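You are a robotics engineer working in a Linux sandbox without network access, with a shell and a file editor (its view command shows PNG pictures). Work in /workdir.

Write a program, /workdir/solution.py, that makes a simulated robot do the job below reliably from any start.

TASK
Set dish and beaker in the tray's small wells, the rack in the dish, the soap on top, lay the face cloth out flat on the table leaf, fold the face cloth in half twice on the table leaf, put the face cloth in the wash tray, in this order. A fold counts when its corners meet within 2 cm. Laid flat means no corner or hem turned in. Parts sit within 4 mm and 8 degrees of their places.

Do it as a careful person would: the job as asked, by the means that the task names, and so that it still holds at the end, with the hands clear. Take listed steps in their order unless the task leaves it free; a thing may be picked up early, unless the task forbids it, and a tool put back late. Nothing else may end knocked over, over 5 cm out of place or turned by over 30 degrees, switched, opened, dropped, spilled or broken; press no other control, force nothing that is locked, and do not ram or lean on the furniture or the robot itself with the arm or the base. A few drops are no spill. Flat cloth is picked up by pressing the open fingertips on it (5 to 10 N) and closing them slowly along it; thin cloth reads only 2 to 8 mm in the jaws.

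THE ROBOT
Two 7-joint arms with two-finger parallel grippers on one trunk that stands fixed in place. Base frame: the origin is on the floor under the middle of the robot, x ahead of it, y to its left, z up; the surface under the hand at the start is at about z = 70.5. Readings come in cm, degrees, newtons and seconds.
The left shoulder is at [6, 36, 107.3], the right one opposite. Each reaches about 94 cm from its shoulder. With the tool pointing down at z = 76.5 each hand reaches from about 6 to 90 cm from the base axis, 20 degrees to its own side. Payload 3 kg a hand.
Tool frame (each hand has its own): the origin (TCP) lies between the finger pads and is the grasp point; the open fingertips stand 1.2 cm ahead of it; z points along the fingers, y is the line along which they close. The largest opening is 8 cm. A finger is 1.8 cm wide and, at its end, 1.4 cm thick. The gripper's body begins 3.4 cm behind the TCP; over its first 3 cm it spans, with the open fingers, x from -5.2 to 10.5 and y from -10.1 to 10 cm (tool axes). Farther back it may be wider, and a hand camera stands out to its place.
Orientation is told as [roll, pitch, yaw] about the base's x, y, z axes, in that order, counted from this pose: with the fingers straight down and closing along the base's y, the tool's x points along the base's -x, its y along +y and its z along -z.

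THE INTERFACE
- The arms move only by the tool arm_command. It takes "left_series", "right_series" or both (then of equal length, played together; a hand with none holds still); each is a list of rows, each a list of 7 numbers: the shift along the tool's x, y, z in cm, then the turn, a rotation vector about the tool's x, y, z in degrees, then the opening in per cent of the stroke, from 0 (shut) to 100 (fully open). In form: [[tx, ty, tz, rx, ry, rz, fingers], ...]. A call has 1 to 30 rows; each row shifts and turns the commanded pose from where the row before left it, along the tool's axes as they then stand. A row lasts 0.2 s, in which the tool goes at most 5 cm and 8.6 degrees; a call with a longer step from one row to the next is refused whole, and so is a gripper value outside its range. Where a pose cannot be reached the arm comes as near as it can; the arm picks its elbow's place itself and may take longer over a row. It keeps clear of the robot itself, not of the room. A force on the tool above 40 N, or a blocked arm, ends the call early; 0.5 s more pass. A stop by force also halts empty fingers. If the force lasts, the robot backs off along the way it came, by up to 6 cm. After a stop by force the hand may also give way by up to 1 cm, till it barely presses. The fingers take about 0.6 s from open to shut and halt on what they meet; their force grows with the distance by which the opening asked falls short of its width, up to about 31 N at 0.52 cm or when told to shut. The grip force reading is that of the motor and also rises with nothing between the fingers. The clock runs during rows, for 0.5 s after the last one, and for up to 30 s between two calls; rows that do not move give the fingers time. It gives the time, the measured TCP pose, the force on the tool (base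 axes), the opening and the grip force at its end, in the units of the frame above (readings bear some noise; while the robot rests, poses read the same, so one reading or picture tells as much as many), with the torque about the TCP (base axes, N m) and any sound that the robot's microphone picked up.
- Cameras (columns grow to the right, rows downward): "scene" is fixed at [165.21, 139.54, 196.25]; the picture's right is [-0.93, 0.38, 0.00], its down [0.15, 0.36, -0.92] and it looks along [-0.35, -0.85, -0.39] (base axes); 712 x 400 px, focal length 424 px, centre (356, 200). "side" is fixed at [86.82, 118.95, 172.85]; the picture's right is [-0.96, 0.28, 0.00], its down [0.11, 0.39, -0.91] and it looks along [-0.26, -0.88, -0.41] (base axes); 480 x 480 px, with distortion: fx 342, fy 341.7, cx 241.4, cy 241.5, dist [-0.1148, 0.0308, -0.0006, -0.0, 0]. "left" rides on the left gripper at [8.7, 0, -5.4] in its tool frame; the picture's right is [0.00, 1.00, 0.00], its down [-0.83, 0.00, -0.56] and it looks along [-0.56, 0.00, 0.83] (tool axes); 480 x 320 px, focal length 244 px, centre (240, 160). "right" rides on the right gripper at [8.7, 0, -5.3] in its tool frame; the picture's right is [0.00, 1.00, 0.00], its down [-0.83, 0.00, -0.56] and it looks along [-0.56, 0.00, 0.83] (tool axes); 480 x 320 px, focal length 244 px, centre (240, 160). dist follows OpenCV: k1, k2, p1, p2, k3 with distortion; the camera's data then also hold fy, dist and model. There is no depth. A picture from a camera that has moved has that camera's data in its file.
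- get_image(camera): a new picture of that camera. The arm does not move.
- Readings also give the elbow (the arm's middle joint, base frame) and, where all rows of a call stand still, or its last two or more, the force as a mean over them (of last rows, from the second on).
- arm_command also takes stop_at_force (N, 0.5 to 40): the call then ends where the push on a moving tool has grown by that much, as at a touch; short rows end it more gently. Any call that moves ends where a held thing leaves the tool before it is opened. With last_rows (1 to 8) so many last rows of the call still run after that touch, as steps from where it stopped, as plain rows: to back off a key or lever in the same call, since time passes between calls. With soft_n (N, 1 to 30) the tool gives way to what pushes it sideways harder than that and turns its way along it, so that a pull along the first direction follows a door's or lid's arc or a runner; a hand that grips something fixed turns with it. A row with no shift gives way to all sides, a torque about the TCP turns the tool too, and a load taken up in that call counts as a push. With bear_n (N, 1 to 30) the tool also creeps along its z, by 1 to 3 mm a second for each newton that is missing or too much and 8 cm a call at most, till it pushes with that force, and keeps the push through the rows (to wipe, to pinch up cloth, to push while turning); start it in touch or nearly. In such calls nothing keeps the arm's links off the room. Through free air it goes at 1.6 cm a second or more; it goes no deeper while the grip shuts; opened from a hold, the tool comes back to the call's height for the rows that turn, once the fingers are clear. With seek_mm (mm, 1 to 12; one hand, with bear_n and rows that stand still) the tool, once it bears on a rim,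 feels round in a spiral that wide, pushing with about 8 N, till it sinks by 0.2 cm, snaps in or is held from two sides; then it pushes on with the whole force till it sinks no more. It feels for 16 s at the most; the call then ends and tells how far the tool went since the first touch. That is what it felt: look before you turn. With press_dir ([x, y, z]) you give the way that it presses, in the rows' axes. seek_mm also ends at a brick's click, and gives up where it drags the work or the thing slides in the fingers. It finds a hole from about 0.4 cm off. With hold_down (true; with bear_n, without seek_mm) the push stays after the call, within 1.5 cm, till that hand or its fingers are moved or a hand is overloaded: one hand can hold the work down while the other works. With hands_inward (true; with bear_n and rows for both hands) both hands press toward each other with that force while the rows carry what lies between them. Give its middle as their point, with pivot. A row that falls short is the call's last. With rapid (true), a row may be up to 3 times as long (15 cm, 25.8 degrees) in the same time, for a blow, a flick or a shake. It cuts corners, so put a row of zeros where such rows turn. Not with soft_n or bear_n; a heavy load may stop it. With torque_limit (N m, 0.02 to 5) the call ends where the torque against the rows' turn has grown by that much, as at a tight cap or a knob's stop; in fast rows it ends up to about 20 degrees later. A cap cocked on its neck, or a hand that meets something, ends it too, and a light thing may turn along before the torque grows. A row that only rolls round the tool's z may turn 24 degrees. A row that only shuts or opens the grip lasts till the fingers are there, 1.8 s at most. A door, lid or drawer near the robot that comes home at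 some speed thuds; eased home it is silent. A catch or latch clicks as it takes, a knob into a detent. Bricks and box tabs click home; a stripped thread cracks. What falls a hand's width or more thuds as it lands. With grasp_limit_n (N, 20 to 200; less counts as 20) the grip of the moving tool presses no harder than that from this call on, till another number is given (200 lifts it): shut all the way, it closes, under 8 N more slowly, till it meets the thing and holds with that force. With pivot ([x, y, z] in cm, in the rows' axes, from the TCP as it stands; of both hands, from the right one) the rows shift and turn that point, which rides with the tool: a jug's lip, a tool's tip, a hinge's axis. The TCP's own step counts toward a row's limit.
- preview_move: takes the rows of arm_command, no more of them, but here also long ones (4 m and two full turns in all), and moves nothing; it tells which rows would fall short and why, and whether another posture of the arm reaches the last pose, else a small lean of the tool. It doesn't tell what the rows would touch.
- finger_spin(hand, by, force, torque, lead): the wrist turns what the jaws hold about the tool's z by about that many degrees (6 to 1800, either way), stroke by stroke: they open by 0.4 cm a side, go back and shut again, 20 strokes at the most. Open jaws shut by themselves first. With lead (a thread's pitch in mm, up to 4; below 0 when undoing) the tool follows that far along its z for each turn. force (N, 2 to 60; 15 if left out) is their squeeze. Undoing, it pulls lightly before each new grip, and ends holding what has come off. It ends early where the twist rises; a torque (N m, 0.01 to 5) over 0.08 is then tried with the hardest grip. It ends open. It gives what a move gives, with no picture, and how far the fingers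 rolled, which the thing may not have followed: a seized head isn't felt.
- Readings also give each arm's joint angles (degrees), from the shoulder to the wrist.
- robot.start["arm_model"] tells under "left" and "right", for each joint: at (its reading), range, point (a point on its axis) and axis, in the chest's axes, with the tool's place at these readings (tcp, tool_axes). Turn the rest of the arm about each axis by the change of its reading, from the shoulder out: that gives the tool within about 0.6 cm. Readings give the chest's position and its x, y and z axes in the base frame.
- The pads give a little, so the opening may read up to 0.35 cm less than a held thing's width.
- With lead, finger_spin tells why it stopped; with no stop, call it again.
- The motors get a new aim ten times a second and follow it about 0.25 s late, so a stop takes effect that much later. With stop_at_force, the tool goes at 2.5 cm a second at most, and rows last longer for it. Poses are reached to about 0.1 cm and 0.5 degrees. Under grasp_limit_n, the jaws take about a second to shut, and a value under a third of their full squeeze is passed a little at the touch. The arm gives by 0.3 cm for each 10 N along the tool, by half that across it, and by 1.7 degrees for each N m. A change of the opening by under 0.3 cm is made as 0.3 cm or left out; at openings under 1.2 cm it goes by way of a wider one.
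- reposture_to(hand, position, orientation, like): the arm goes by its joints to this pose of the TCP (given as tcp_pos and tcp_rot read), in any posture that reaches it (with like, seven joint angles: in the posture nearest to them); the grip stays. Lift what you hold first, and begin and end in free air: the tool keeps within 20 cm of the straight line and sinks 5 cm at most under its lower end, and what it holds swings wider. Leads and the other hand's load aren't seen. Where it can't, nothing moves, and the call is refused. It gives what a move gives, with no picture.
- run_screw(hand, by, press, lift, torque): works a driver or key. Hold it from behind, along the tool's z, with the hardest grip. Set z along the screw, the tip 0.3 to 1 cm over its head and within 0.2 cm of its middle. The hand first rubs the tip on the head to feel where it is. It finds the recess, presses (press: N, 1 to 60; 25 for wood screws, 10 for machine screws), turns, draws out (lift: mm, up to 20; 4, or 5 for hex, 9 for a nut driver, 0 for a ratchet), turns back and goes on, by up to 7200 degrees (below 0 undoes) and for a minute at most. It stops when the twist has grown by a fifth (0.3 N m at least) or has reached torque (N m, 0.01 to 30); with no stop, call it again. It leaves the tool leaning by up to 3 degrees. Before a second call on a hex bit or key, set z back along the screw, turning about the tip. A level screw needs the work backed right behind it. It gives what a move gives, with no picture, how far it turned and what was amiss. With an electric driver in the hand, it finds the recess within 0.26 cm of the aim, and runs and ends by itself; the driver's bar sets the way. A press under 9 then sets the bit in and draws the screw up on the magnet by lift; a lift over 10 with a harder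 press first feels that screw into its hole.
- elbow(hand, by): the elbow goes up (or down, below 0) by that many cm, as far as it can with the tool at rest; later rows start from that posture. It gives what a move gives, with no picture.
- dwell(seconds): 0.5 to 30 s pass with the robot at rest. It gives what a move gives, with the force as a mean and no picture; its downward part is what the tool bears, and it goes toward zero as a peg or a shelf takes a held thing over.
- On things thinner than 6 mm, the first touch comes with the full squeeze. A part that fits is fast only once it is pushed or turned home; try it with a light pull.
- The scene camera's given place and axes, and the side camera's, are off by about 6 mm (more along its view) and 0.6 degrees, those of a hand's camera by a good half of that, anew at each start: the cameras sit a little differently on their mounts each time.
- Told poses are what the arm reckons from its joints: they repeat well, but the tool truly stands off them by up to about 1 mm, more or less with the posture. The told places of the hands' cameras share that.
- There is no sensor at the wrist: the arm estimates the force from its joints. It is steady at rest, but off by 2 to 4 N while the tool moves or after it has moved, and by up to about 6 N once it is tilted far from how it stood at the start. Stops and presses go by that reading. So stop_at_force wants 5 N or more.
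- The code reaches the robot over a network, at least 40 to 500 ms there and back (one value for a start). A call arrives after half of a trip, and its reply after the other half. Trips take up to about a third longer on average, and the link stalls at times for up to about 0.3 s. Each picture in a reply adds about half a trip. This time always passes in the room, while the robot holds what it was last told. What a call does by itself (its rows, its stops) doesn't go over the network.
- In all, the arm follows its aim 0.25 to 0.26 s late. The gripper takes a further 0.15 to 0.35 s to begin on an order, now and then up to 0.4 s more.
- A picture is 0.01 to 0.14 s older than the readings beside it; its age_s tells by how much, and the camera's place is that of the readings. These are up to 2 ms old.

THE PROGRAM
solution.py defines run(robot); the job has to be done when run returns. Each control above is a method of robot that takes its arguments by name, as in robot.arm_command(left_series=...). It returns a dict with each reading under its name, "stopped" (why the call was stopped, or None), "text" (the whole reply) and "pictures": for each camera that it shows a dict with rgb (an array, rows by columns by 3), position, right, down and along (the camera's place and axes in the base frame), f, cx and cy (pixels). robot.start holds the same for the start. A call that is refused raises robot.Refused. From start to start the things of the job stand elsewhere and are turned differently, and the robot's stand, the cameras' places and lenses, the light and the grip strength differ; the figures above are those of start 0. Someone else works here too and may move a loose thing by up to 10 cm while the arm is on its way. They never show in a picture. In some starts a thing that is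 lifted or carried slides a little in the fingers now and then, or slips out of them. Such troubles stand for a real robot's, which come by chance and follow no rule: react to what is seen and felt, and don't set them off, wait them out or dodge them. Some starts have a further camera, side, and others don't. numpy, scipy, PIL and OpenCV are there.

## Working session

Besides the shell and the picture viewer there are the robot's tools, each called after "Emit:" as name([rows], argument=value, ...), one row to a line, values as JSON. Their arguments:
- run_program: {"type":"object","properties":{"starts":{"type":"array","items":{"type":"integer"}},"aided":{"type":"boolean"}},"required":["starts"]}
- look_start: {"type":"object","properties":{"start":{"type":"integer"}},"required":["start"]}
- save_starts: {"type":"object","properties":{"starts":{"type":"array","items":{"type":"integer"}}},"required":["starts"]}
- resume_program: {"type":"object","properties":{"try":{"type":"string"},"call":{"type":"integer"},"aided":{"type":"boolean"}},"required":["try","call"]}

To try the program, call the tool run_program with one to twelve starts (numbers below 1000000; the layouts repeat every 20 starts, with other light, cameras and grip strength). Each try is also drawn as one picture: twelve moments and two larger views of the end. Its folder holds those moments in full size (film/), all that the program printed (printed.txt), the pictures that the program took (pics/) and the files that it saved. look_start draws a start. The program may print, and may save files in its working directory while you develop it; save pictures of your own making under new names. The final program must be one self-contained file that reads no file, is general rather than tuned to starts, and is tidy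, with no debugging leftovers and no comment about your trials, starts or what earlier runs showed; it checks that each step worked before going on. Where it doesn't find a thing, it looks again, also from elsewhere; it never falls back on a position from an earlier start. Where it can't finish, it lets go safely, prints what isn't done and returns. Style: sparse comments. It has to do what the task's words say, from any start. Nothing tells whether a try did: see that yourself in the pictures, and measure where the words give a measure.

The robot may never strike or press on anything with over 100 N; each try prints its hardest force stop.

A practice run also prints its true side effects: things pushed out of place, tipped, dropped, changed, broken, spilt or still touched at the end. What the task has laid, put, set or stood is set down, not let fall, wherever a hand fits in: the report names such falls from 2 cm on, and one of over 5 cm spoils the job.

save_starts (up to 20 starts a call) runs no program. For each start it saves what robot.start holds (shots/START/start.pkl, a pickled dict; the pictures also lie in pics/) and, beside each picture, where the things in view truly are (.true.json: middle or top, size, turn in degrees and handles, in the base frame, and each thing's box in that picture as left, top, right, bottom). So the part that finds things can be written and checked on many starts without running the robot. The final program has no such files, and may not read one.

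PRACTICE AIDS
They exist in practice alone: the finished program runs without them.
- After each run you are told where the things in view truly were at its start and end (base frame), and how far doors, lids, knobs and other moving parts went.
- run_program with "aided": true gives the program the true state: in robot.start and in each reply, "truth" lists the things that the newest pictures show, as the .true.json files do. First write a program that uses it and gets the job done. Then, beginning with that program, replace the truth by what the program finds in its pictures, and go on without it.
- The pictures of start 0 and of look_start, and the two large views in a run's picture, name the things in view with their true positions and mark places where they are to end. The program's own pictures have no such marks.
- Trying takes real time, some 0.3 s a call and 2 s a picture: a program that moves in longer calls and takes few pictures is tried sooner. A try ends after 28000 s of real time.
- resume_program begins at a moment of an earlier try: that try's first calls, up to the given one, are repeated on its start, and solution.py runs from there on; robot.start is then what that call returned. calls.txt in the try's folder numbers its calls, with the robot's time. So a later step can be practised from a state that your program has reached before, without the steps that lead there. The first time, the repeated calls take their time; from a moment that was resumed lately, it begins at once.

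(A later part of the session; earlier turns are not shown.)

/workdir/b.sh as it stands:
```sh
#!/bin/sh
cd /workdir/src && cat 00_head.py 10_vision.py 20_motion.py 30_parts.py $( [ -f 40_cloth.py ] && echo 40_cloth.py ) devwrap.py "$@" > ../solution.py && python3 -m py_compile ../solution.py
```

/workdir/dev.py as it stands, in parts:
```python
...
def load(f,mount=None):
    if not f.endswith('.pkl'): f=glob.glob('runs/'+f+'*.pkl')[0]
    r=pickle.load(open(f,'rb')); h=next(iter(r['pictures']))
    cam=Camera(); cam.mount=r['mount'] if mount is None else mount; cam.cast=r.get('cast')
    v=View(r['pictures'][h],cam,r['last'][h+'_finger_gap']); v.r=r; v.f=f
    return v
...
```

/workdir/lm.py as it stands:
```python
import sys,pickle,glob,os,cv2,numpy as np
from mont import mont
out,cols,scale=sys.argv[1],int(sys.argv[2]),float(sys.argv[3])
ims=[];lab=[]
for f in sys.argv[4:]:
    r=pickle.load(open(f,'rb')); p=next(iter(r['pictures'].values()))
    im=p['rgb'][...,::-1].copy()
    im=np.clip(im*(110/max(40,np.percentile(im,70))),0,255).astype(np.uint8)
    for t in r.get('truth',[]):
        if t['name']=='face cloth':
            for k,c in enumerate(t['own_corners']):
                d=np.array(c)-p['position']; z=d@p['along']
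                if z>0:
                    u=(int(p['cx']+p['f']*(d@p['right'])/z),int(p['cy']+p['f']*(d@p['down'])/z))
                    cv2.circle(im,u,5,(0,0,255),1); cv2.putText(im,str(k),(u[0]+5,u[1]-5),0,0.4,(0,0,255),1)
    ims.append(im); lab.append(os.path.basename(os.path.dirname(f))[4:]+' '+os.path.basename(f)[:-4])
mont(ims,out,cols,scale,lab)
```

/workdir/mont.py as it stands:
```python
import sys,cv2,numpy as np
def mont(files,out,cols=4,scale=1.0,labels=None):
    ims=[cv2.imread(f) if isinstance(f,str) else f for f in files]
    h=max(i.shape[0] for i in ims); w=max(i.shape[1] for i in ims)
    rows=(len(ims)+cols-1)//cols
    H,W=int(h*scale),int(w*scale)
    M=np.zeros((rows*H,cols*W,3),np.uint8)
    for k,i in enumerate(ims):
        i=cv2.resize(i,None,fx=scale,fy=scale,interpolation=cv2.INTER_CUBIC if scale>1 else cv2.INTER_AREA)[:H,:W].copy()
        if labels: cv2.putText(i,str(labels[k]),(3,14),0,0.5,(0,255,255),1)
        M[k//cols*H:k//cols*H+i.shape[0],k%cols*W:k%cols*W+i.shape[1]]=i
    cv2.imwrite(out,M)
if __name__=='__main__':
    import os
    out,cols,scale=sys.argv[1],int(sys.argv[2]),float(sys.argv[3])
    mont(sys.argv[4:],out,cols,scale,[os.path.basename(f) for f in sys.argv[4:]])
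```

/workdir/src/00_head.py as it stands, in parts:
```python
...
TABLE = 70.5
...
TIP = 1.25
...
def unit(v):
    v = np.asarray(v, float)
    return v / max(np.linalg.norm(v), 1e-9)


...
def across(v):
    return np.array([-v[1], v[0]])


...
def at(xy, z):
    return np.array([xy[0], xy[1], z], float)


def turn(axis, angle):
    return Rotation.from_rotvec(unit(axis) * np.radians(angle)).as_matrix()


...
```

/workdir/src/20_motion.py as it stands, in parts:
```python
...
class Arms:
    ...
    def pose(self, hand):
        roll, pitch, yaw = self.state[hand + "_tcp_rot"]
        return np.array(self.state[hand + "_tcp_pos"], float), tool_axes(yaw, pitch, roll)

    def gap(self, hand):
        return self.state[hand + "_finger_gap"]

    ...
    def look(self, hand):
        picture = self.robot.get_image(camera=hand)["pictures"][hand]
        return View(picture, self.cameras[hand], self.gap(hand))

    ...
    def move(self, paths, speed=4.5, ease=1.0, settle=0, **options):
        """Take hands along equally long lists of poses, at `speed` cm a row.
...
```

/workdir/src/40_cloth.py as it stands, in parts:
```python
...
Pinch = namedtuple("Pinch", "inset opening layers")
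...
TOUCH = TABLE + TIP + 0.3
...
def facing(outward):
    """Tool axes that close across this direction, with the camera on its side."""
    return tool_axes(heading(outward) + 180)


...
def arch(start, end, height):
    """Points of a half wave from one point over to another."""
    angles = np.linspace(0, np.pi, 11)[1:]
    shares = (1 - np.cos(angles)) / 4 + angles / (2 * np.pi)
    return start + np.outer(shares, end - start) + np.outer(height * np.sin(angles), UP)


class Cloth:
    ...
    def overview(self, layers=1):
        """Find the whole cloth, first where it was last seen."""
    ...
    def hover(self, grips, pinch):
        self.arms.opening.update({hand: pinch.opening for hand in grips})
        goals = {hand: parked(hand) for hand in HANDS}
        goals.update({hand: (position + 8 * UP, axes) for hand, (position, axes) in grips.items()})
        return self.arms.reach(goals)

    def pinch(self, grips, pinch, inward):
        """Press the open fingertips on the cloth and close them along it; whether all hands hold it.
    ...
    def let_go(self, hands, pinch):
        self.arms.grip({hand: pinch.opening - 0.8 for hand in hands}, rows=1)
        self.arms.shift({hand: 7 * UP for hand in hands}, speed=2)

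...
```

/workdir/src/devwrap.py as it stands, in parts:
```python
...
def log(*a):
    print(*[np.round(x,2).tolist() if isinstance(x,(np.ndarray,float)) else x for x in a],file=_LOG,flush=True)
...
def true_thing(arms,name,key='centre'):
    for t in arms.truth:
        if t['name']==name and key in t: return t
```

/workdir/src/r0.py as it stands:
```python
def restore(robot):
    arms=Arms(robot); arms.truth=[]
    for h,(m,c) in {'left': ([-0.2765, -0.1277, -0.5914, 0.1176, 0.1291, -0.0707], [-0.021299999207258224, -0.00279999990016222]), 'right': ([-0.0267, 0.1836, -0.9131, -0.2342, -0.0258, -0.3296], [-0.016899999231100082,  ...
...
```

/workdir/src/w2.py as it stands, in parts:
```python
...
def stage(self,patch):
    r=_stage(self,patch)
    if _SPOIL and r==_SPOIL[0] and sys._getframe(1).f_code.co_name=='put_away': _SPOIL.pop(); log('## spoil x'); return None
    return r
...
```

```bash
cd /workdir; python3 - <<'E'
import glob,ast,numpy as np,pickle
for d in sorted(glob.glob('runs/027*')+glob.glob('runs/039*')):
    for l in open(d+'/log.txt'):
        if l.startswith('## overview') and ('stage 3' in l or 'stage 2' in l):
            c=np.array(ast.literal_eval(l.split('TRUE')[1].strip())[0]); o=np.argsort(c[:,2]); c=c[o]
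            D=np.linalg.norm(c[:,None]-c,axis=2); D2=np.linalg.norm(c[:,None,:2]-c[:,:2],axis=2)
            print(d[5:],l.split()[2],l.split('stage')[1][:2],'z',(c[:,2]-70.5).round(1),o,'xy %.1f 3d %.1f'%(D2.max(),D.max()))
f=sorted(glob.glob('runs/027_start20/L*.pkl'))[-1]
r=pickle.load(open(f,'rb'))
print([t for t in r['truth'] if t['name']=='face cloth'])
E
ls runs/027_start20 | head -30; cat runs/027_start20/printed.txt | head
```

```text
027_start20 n55  2 z [0.3 0.9 1.4 2.4] [1 2 3 0] xy 1.3 3d 2.2
027_start20 n58  3 z [0.9 1.5 2.1 3.1] [1 2 3 0] xy 1.2 3d 2.4
027_start21 n127  2 z [0.4 0.9 1.5 2.3] [3 0 1 2] xy 1.4 3d 2.0
027_start21 n130  3 z [1.  1.5 2.1 3. ] [3 0 1 2] xy 1.4 3d 2.1
027_start22 n49  2 z [0.3 1.  1.5 2.4] [1 2 3 0] xy 2.4 3d 2.6
027_start22 n52  3 z [0.9 1.5 2.  3.1] [1 2 3 0] xy 2.5 3d 2.8
027_start23 n52  2 z [0.3 0.9 1.4 2.1] [2 3 0 1] xy 1.7 3d 2.0
027_start23 n55  3 z [0.9 1.6 2.1 2.7] [2 3 0 1] xy 2.1 3d 2.3
027_start24 n59  2 z [0.4 1.2 1.4 1.9] [2 0 1 3] xy 3.9 3d 3.9
027_start24 n77  2 z [0.3 0.8 0.9 1.8] [2 0 3 1] xy 3.9 3d 4.0
027_start25 n50  2 z [0.3 0.9 1.5 2.7] [1 2 3 0] xy 1.1 3d 2.5
027_start25 n53  3 z [0.9 1.5 2.1 3.3] [1 2 3 0] xy 1.1 3d 2.6
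027_start28 n60  2 z [0.3 0.8 1.3 2.3] [2 3 0 1] xy 1.3 3d 2.0
027_start28 n63  3 z [0.9 1.4 1.9 2.9] [2 3 0 1] xy 1.2 3d 2.1
027_start30 n47  2 z [0.3 0.9 1.4 2.3] [2 3 0 1] xy 1.7 3d 2.2
027_start30 n50  3 z [0.9 1.5 1.9 2.9] [2 3 0 1] xy 1.6 3d 2.2
027_start33 n57  2 z [0.3 1.1 1.7 2.2] [2 3 0 1] xy 4.0 3d 4.3
027_start39 n47  2 z [0.3 0.9 1.4 2.9] [1 2 3 0] xy 1.1 3d 2.6
027_start39 n50  3 z [0.9 1.5 2.1 3.5] [1 2 3 0] xy 1.1 3d 2.6
039_start26 n43  2 z [0.3 1.  1.8 2.4] [1 2 3 0] xy 1.2 3d 2.2
039_start26 n45  2 z [0.3 1.  1.8 2.4] [1 2 3 0] xy 1.2 3d 2.2
039_start26 n108  2 z [0.5 0.8 1.8 2.2] [2 1 0 3] xy 1.3 3d 1.8
039_start26 n111  3 z [1.1 1.5 2.6 2.8] [2 1 0 3] xy 1.6 3d 2.0
039_start27 n86  2 z [0.5 0.9 1.9 2.1] [2 1 0 3] xy 1.6 3d 2.2
039_start27 n89  3 z [1.1 1.6 2.6 2.7] [2 1 0 3] xy 1.3 3d 1.7
039_start27 n91  3 z [1.1 1.6 2.6 2.7] [2 1 0 3] xy 1.3 3d 1.7
039_start27 n242  2 z [0.3 0.7 1.5 2.1] [2 3 0 1] xy 1.5 3d 1.9
039_start29 n100  2 z [0.5 1.  2.1 2.2] [2 1 0 3] xy 1.3 3d 1.9
039_start29 n103  3 z [1.1 1.7 2.7 2.8] [2 1 0 3] xy 1.4 3d 2.0
039_start31 n48  2 z [0.4 1.  1.8 2.4] [1 2 3 0] xy 0.9 3d 2.0
039_start31 n51  3 z [1.  1.6 2.5 3.2] [1 2 3 0] xy 1.0 3d 2.3
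039_start31 n53  3 z [1.  1.6 2.5 3.2] [1 2 3 0] xy 1.0 3d 2.3
039_start31 n206  2 z [0.3 0.6 1.  2.1] [1 0 3 2] xy 1.5 3d 1.8
039_start31 n209  3 z [0.9 1.3 1.8 2.7] [1 0 3 2] xy 1.6 3d 1.9
039_start32 n51  2 z [0.3 1.1 1.9 2.4] [1 2 3 0] xy 1.0 3d 2.1
039_start32 n53  2 z [0.3 1.1 1.9 2.4] [1 2 3 0] xy 1.0 3d 2.1
039_start32 n56  2 z [0.3 1.1 1.9 2.3] [1 2 3 0] xy 1.4 3d 2.1
039_start32 n126  2 z [0.4 1.1 1.7 2.2] [3 0 1 2] xy 1.4 3d 1.9
039_start32 n129  3 z [1.  1.7 2.3 2.9] [3 0 1 2] xy 1.4 3d 2.1
039_start34 n88  2 z [0.3 0.7 1.2 2.2] [2 3 0 1] xy 1.7 3d 2.0
039_start34 n90  2 z [0.3 0.7 1.2 2.2] [2 3 0 1] xy 1.7 3d 2.0
039_start34 n115  2 z [0.4 0.8 1.6 2. ] [2 1 0 3] xy 2.0 3d 2.3
039_start34 n118  3 z [1.  1.5 2.4 2.7] [2 1 0 3] xy 1.4 3d 1.9
039_start35 n59  2 z [0.3 1.  1.4 2.4] [1 2 3 0] xy 1.6 3d 2.5
039_start35 n62  3 z [0.9 1.5 2.  3.2] [1 2 3 0] xy 1.7 3d 2.9
039_start35 n64  3 z [0.9 1.5 2.  3.2] [1 2 3 0] xy 1.7 3d 2.9
039_start35 n249  2 z [0.4 1.  1.8 2.2] [2 3 0 1] xy 1.3 3d 1.9
039_start35 n252  3 z [1.  1.5 2.2 2.7] [2 3 0 1] xy 1.4 3d 1.9
039_start37 n105  2 z [0.4 1.3 1.9 2.4] [3 0 1 2] xy 1.3 3d 2.4
039_start37 n108  3 z [1.  1.9 2.5 3.1] [3 0 1 2] xy 1.2 3d 2.3
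039_start38 n45  2 z [0.4 1.  1.8 2.3] [1 2 3 0] xy 1.1 3d 1.9
039_start38 n47  2 z [0.4 1.  1.8 2.3] [1 2 3 0] xy 1.1 3d 1.9
039_start38 n112  2 z [0.3 0.5 1.5 2.1] [1 0 3 2] xy 1.9 3d 2.4
039_start38 n115  3 z [0.9 1.3 2.2 2.7] [1 0 3 2] xy 1.9 3d 2.2
039_start53 n107  2 z [0.5 1.  2.2 2.4] [0 3 2 1] xy 1.1 3d 2.1
039_start53 n110  3 z [1.  1.6 2.7 2.9] [0 3 2 1] xy 1.0 3d 2.0
[{'name': 'face cloth', 'centre': [55.6, 31.5, 72.4], 'corners': [[63.1, 24.1, 71.5], [62.9, 38.8, 72.1], [48.9, 39.0, 72.0], [48.2, 24.4, 72.0]], 'top_z': 74.3, 'own_corners': [[48.6, 25.3, 73.6], [48.6, 24.3, 71.4], [48.2, 24.4, 72.0], [48.7, 24.1, 72.6]], 'lies_open': 0.26}]
L000_l_find_tray-inspect.pkl
L001_l_find_tray-inspect.pkl
L002_l_find_tray-inspect.pkl
L003_l_find_tray-inspect.pkl
L004_l_survey-inspect.pkl
L005_l_survey-inspect.pkl
L006_r_survey-inspect.pkl
L007_r_survey-inspect.pkl
L008_l_shift_part-pick.pkl
L009_l_find-inspect.pkl
L010_l_find-inspect.pkl
L011_l_seat-pick.pkl
L012_l_seat-pick.pkl
L013_l_misfit-misfit.pkl
L014_l_sits-sits.pkl
L015_l_seat-pick.pkl
L016_l_seat-pick.pkl
L017_l_misfit-misfit.pkl
L018_l_sits-sits.pkl
L019_r_shift_part-pick.pkl
L020_r_shift_part-pick.pkl
L021_l_seat-pick.pkl
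L022_l_seat-pick.pkl
L023_l_misfit-misfit.pkl
L024_l_sits-sits.pkl
L025_l_seat-pick.pkl
L026_l_seat-pick.pkl
L027_l_misfit-misfit.pkl
L028_l_sits-sits.pkl
L029_l_overview-views_of.pkl
find beaker [65.7 15.3 70.5] -2 0
done 365.0 970
```

```bash
cd /workdir
cat > src/e16.py <<'E'
import os
RUN=int(os.path.basename(os.getcwd())[:3])
def tc(arms): return np.array(true_thing(arms,'face cloth','own_corners')['own_corners'])
VAR={41:dict(inset=3.0,op=5.0,tilt=35,short=6.1,z=3.6,off=0.8,wide=0,hs=(2.6,2.2,1.8)),
     42:dict(inset=2.6,op=4.4,tilt=40,short=5.2,z=4.0,off=0,wide=0,hs=(2.4,2.0,1.6)),
     43:dict(inset=3.0,op=5.0,tilt=35,short=6.1,z=3.6,off=0.8,wide=1,hs=(2.6,2.2,1.8))}
def run(robot):
    v=VAR[RUN]; cl=restore(robot); arms=cl.arms
    quad=np.array([[40.0,-4.4],[40.5,-34.7],[54.9,-34.0],[55.0,-4.1]])
    pin=Pinch(v['inset'],v['op'],2)
    left = unit(quad[0] + quad[3] - quad[1] - quad[2]); near=across(left)
    axes=facing(near)
    G={'right':(at((quad[0]+quad[3])/2+v['off']*near-v['inset']*left,TOUCH),axes)}
    cl.hover(G,pin); arms.look('right'); C0=tc(arms)
    idx=sorted(range(4),key=lambda k:(C0[k,1]<-20,C0[k,2]))
    ok=cl.pinch(G,pin,{'right':-left}); arms.look('right')
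    p,ax=arms.pose('right'); print(ok,arms.gap('right'))
    end = at((quad[1] + quad[2]) / 2 + v['short'] * left+(v['off']+0.3+v.get('xo',0))*near, TOUCH + v['z'])
    pts=arch(p,end,10 if v['z']<4 else 9)
    def rel():
        arms.look('right'); C=tc(arms)[idx]; return (C-C[2]).round(1)[[3,1,0]].tolist(),C[2].round(1).tolist()
    ok=arms.move({'right':[(q,turn(at(near,0),-v['tilt']*min(1,(k+1)/8))@ax) for k,q in enumerate(pts)]},speed=2.2)
    cl.let_go(['right'],pin)
    e=(quad[1]+quad[2])/2; sa=facing(left) if v['wide'] else axes
    arms.opening['right']=8 if v['wide'] else 0.6
    for h in v['hs']:
        z=TABLE+TIP+h
        arms.move({'right':[(at(e+10.5*left,TABLE+14),sa)]}); print('b,in,out',*rel())
        arms.move({'right':[(at(e+10.5*left,z+2),sa),(at(e+9.5*left,z),sa),(at(e-1.5*left,z),sa),(at(e-2.5*left,z+4),sa)]},speed=1.5)
    cl.middle=quad.mean(0)-6*left; P=cl.overview(4); print('end b,in,out',*rel(),'ruck %.1f'%P.rucked,cl.stage(P))
E
cat src/r0.py | cut -c1-200; ./b.sh r0.py clog.py e16.py
```

```text
def restore(robot):
    arms=Arms(robot); arms.truth=[]
    for h,(m,c) in {'left': ([-0.2765, -0.1277, -0.5914, 0.1176, 0.1291, -0.0707], [-0.021299999207258224, -0.00279999990016222]), 'right': ([-0.0267, 0.1836, -0.9131, -0.2342, -0.0258, -0.3296], [-0.
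    arms.easy={'left': [29.1, -2.7, 5.5, 130.0, 0.3, 52.7, 34.5], 'right': [-1.6, -17.4, 2.9, 157.2, 1.3, 40.1, 0.1]}
    return Cloth(arms,Pose((54.45,16.5,TABLE),0.))
```

Emit:
resume_program(try="027_start24", call=159, aided=true)

```text
start 24: the program ran to its end; ended at 315 s after 27 calls; force stops 0; side effects: none; picture: runs/041_start24/film.png
truly, at the start (base frame, cm): soap dish middle [69.0, -5.7, 71.7], turned -103.0 degrees; soap rack middle [66.1, -28.9, 71.3], turned 17.0 degrees; bar of soap middle [60.0, -15.1, 71.6], turned -104.0 degrees; beaker middle [56.9, 0.9, 74.5], turned -102.0 degrees; face cloth middle [45.9, -8.1, 72.9], its own corners [[41.3, 4.0, 70.8], [39.1, -6.8, 70.8], [49.2, -21.7, 70.8], [44.8, 1.6, 75.7]], 27% lying open; table leaf top [55.5, -29.5, 70.5], turned -90.0 degrees; wash tray top [50.5, 16.5, 71.1], turned -90.0 degrees; wash tray middle [54.5, 16.5, 71.5], turned -90.0 degrees
truly, at the end (base frame, cm): soap dish middle [65.0, 20.5, 72.3], turned -90.0 degrees; soap rack middle [65.0, 20.5, 73.1], turned 90.0 degrees; bar of soap middle [65.0, 20.6, 75.0], turned -90.0 degrees; beaker middle [64.9, 10.8, 75.1], turned -108.0 degrees; face cloth middle [47.3, -37.6, 71.7], its own corners [[39.9, -45.1, 71.6], [39.5, -43.8, 72.9], [39.8, -44.0, 70.8], [40.8, -44.9, 71.3]], 26% lying open; table leaf top [55.5, -29.5, 70.5], turned -90.0 degrees; wash tray top [50.5, 16.5, 71.1], turned -90.0 degrees; cotton wipe middle [82.0, -62.5, 73.1], its own corners [[81.8, -66.7, 72.9], [85.9, -61.5, 72.9], [86.0, -61.3, 73.4], [82.0, -66.5, 73.2]], 58% lying open; cotton wipe middle [86.9, -54.8, 73.1], its own corners [[86.9, -59.1, 72.9], [90.7, -53.7, 72.9], [90.9, -53.5, 73.2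], [87.1, -58.9, 73.2]], 57% lying open; cotton wipe middle [86.6, -54.6, 72.6], its own corners [[86.6, -50.4, 72.6], [82.7, -55.7, 72.4], [82.6, -56.0, 72.7], [86.5, -50.6, 72.9]], 58% lying open; small drawer middle [83.3, -63.7, 71.9], turned -128.0 degrees; cotton wipe middle [87.6, -45.3, 72.6], its own corners [[88.0, -49.6, 72.4], [91.3, -43.8, 72.4], [91.4, -43.5, 72.6], [88.2, -49.3, 72.7]], 57% lying open; cotton wipe middle [87.2, -45.1, 72.1], its own corners [[86.7, -40.9, 72.1], [83.5, -46.7, 72.0], [83.4, -46.9, 72.2], [86.6, -41.1, 72.4]], 57% lying open; cotton wipe middle [86.4, -66.1, 73.2], its own corners [[86.3, -70.3, 73.4], [90.3, -65.1, 73.2], [90.4, -64.8, 73.4], [86.5, -70.1, 73.7]], 58% lying open; cotton wipe middle [87.5, -45.4, 71.5], its own corners [[88.1, -49.6, 71.4], [91.2, -43.8, 71.3], [91.3, -43.6, 71.6], [88.2, -49.4, 71.6]], 57% lying open; cotton wipe middle [87.2, -45.2, 71.0], its own corners [[86.7, -41.0, 70.9], [83.5, -46.8, 70.8], [83.4, -47.0, 71.1], [86.6, -41.2, 71.1]], 57% lying open
True 0.97
b,in,out [[1.0, -0.9, 0.5], [0.1, -1.1, 0.8], [-0.3, 0.2, 2.1]] [39.7, -33.3, 70.8]
b,in,out [[1.0, -0.9, 0.5], [0.1, -1.1, 0.8], [-0.3, 0.2, 2.1]] [39.7, -33.3, 70.8]
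b,in,out [[1.0, -0.9, 0.5], [0.1, -1.1, 0.8], [-0.3, 0.2, 2.1]] [39.7, -33.3, 70.8]
end b,in,out [[1.0, -0.9, 0.5], [0.1, -1.1, 0.8], [-0.3, 0.2, 2.1]] [39.8, -44.0, 70.8] ruck 0.0 2
```

```bash
cd /workdir; python3 - <<'E'
s=open('src/e16.py').read()
s=s.replace("42:dict(inset=2.6,op=4.4,tilt=40,short=5.2,z=4.0,off=0,wide=0,hs=(2.4,2.0,1.6))","42:dict(inset=3.3,op=5.2,tilt=30,short=6.6,z=3.6,off=2.3,wide=0,hs=(2.6,2.2))")
open('src/e16.py','w').write(s)
E
./b.sh r0.py clog.py e16.py
```

```text
(no output)
```

Emit:
resume_program(try="027_start24", call=159, aided=true)

```text
start 24: the program ran to its end; ended at 310 s after 24 calls; force stops 0; side effects: none; picture: runs/042_start24/film.png
truly, at the start (base frame, cm): soap dish middle [69.0, -5.7, 71.7], turned -103.0 degrees; soap rack middle [66.1, -28.9, 71.3], turned 17.0 degrees; bar of soap middle [60.0, -15.1, 71.6], turned -104.0 degrees; beaker middle [56.9, 0.9, 74.5], turned -102.0 degrees; face cloth middle [45.9, -8.1, 72.9], its own corners [[41.3, 4.0, 70.8], [39.1, -6.8, 70.8], [49.2, -21.7, 70.8], [44.8, 1.6, 75.7]], 27% lying open; table leaf top [55.5, -29.5, 70.5], turned -90.0 degrees; wash tray top [50.5, 16.5, 71.1], turned -90.0 degrees; wash tray middle [54.5, 16.5, 71.5], turned -90.0 degrees
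truly, at the end (base frame, cm): soap dish middle [65.0, 20.5, 72.3], turned -90.0 degrees; soap rack middle [65.0, 20.5, 73.1], turned 90.0 degrees; bar of soap middle [65.0, 20.6, 75.0], turned -90.0 degrees; beaker middle [64.9, 10.8, 75.1], turned -108.0 degrees; face cloth middle [46.7, -42.3, 71.7], its own corners [[38.4, -48.8, 71.6], [38.1, -47.3, 72.8], [38.6, -48.0, 70.8], [39.6, -49.0, 71.3]], 27% lying open; table leaf top [55.5, -29.5, 70.5], turned -90.0 degrees; wash tray top [50.5, 16.5, 71.1], turned -90.0 degrees; cotton wipe middle [82.0, -62.5, 73.1], its own corners [[81.8, -66.7, 72.9], [85.9, -61.5, 72.9], [86.0, -61.3, 73.4], [82.0, -66.5, 73.2]], 58% lying open; cotton wipe middle [86.9, -54.8, 73.1], its own corners [[86.9, -59.1, 72.9], [90.7, -53.7, 72.9], [90.9, -53.5, 73.2], [87.1, -58.9, 73.2]], 57% lying open; cotton wipe middle [86.6, -54.6, 72.6], its own corners [[86.6, -50.4, 72.6], [82.7, -55.7, 72.4], [82.6, -56.0, 72.7], [86.5, -50.6, 72.9]], 58% lying open; cotton wipe middle [86.4, -66.1, 73.2], its own corners [[86.3, -70.3, 73.4], [90.3, -65.1, 73.2], [90.4, -64.8, 73.4], [86.5, -70.1, 73.7]], 58% lying open; cotton wipe middle [86.9, -54.9, 72.0], its own corners [[86.9, -59.1, 71.8], [90.8, -53.8, 71.8], [90.9, -53.6, 72.1], [87.0, -58.9, 72.1]], 57% lying open; cotton wipe middle [86.6, -54.7, 71.5], its own corners [[86.6, -50.4, 71.4], [82.7, -55.8, 71.3], [82.6, -56.0, 71.6], [86.4, -50.7, 71.7]], 58% lying open; cotton wipe middle [87.0, -54.8, 71.0], its own corners [[87.0, -59.0, 70.8], [90.9, -53.7, 70.8], [91.0, -53.5, 71.1], [87.1, -58.8, 71.1]], 58% lying open; cotton wipe middle [87.6, -45.3, 72.6], its own corners [[88.0, -49.6, 72.4], [91.3, -43.8, 72.4], [91.4, -43.5, 72.6], [88.2, -49.3, 72.7]], 57% lying open
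True 0.96
b,in,out [[1.0, -0.8, 1.0], [-1.0, 6.0, 3.6], [-0.7, 7.7, 2.4]] [39.8, -33.6, 70.8]
b,in,out [[1.0, -0.9, 0.9], [-0.7, 3.1, 4.0], [-0.6, 6.7, 3.2]] [39.7, -44.1, 70.8]
end b,in,out [[1.0, -1.0, 0.5], [-0.2, -0.8, 0.8], [-0.5, 0.7, 2.0]] [38.6, -48.0, 70.8] ruck 0.0 2
```

```bash
cd /workdir; ls runs/042_start24/*.pkl; cat runs/042_start24/log.txt | cut -c1-220 | tail -22; python3 lm.py v/a.png 4 0.8 runs/042_start24/L00[2-6]*.pkl
```

```text
runs/042_start24/L000_r_<module>-run.pkl
runs/042_start24/L001_r_<module>-run.pkl
runs/042_start24/L002_r_run-rel.pkl
runs/042_start24/L003_r_run-rel.pkl
runs/042_start24/L004_l_overview-views_of.pkl
runs/042_start24/L005_r_overview-views_of.pkl
runs/042_start24/L006_l_overview-views_of.pkl
runs/042_start24/L007_r_overview-views_of.pkl
runs/042_start24/L008_r_run-rel.pkl
  t277 pinch-move 6 {'stop_at_force': 12} ('r', [45.24, -7.55, 73.0], [0.0, 0.0, 0.2], [-0.9, -0.7, 1.0], 5.2) 
  t279 pinch-grip 4 {'bear_n': 7} ('r', [45.26, -7.55, 72.56], [0.0, 0.0, 0.2], [-0.2, -1.2, 4.8], 5.2) 
  t281 pinch-grip 6 {'bear_n': 7} ('r', [45.25, -9.6, 72.4], [0.0, -0.2, 0.3], [0.4, 0.8, 5.4], 1.76) 
  t283 pinch-grip 3 {'bear_n': 7} ('r', [45.28, -9.66, 72.4], [0.1, 0.0, 0.4], [0.5, -2.2, 5.2], 0.96) 
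look 1 right <module>-run 
  t287 run-move 15  ('r', [44.96, -27.76, 75.4], [29.9, 0.1, 0.3], [-0.8, -0.5, 1.5], 0.88) 
  t288 let_go-grip 1  ('r', [44.96, -27.77, 75.37], [30.1, 0.1, 0.3], [-0.8, 1.2, 2.2], 4.39) 
  t290 shift-move 5  ('r', [44.93, -27.77, 82.41], [30.0, 0.1, 0.3], [0.4, -0.5, 1.9], 4.39) 
  t291 run-move 6  ('r', [47.65, -23.83, 84.56], [-0.1, 0.0, 0.0], [1.0, -0.8, 2.1], 0.57) 
look 2 right run-rel 
  t296 run-move 19  ('r', [47.82, -36.87, 78.27], [0.1, -0.1, 0.6], [-1.6, -1.2, 1.3], 0.57) 
  t298 run-move 5  ('r', [47.58, -23.72, 84.57], [0.0, 0.0, 0.6], [0.9, -1.1, 0.5], 0.57) 
look 3 right run-rel 
  t302 run-move 19  ('r', [47.7, -36.9, 77.91], [0.1, 0.1, 0.1], [-1.1, 1.1, 0.9], 0.57) 
  t307 travel-move 17  ('l', [55.52, -11.1, 100.52], [-26.0, 34.1, -0.2], [-0.3, -0.2, -2.3], 8.0) ('r', [55.48, -39.37, 100.56], [25.9, 33.8, 0.5], [0.3, -1.7, 0.1], 7.97) 
look 4 left overview-views_of 
look 5 right overview-views_of 
  t310 travel-move 5  ('l', [50.77, -28.42, 101.18], [-26.0, 27.2, 0.0], [0.5, 0.4, -1.0], 8.0) ('r', [54.34, -56.64, 100.47], [25.8, 34.1, -0.4], [-0.5, -1.0, -0.1], 7.97) 
look 6 left overview-views_of 
look 7 right overview-views_of 
## overview n7 area 232 [[40.7, -33.5], [38.0, -48.9], [53.3, -50.9], [55.2, -36.1]] [15.6, 15.4, 14.9, 14.7] misfit 1.0 ruck 0.0 stage 2 TRUE ([[38.4, -48.8, 71.6], [38.1, -47.3, 72.8], [38.6, -48.0, 70.8], [39.6, -49.0
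look 8 right run-rel 
```

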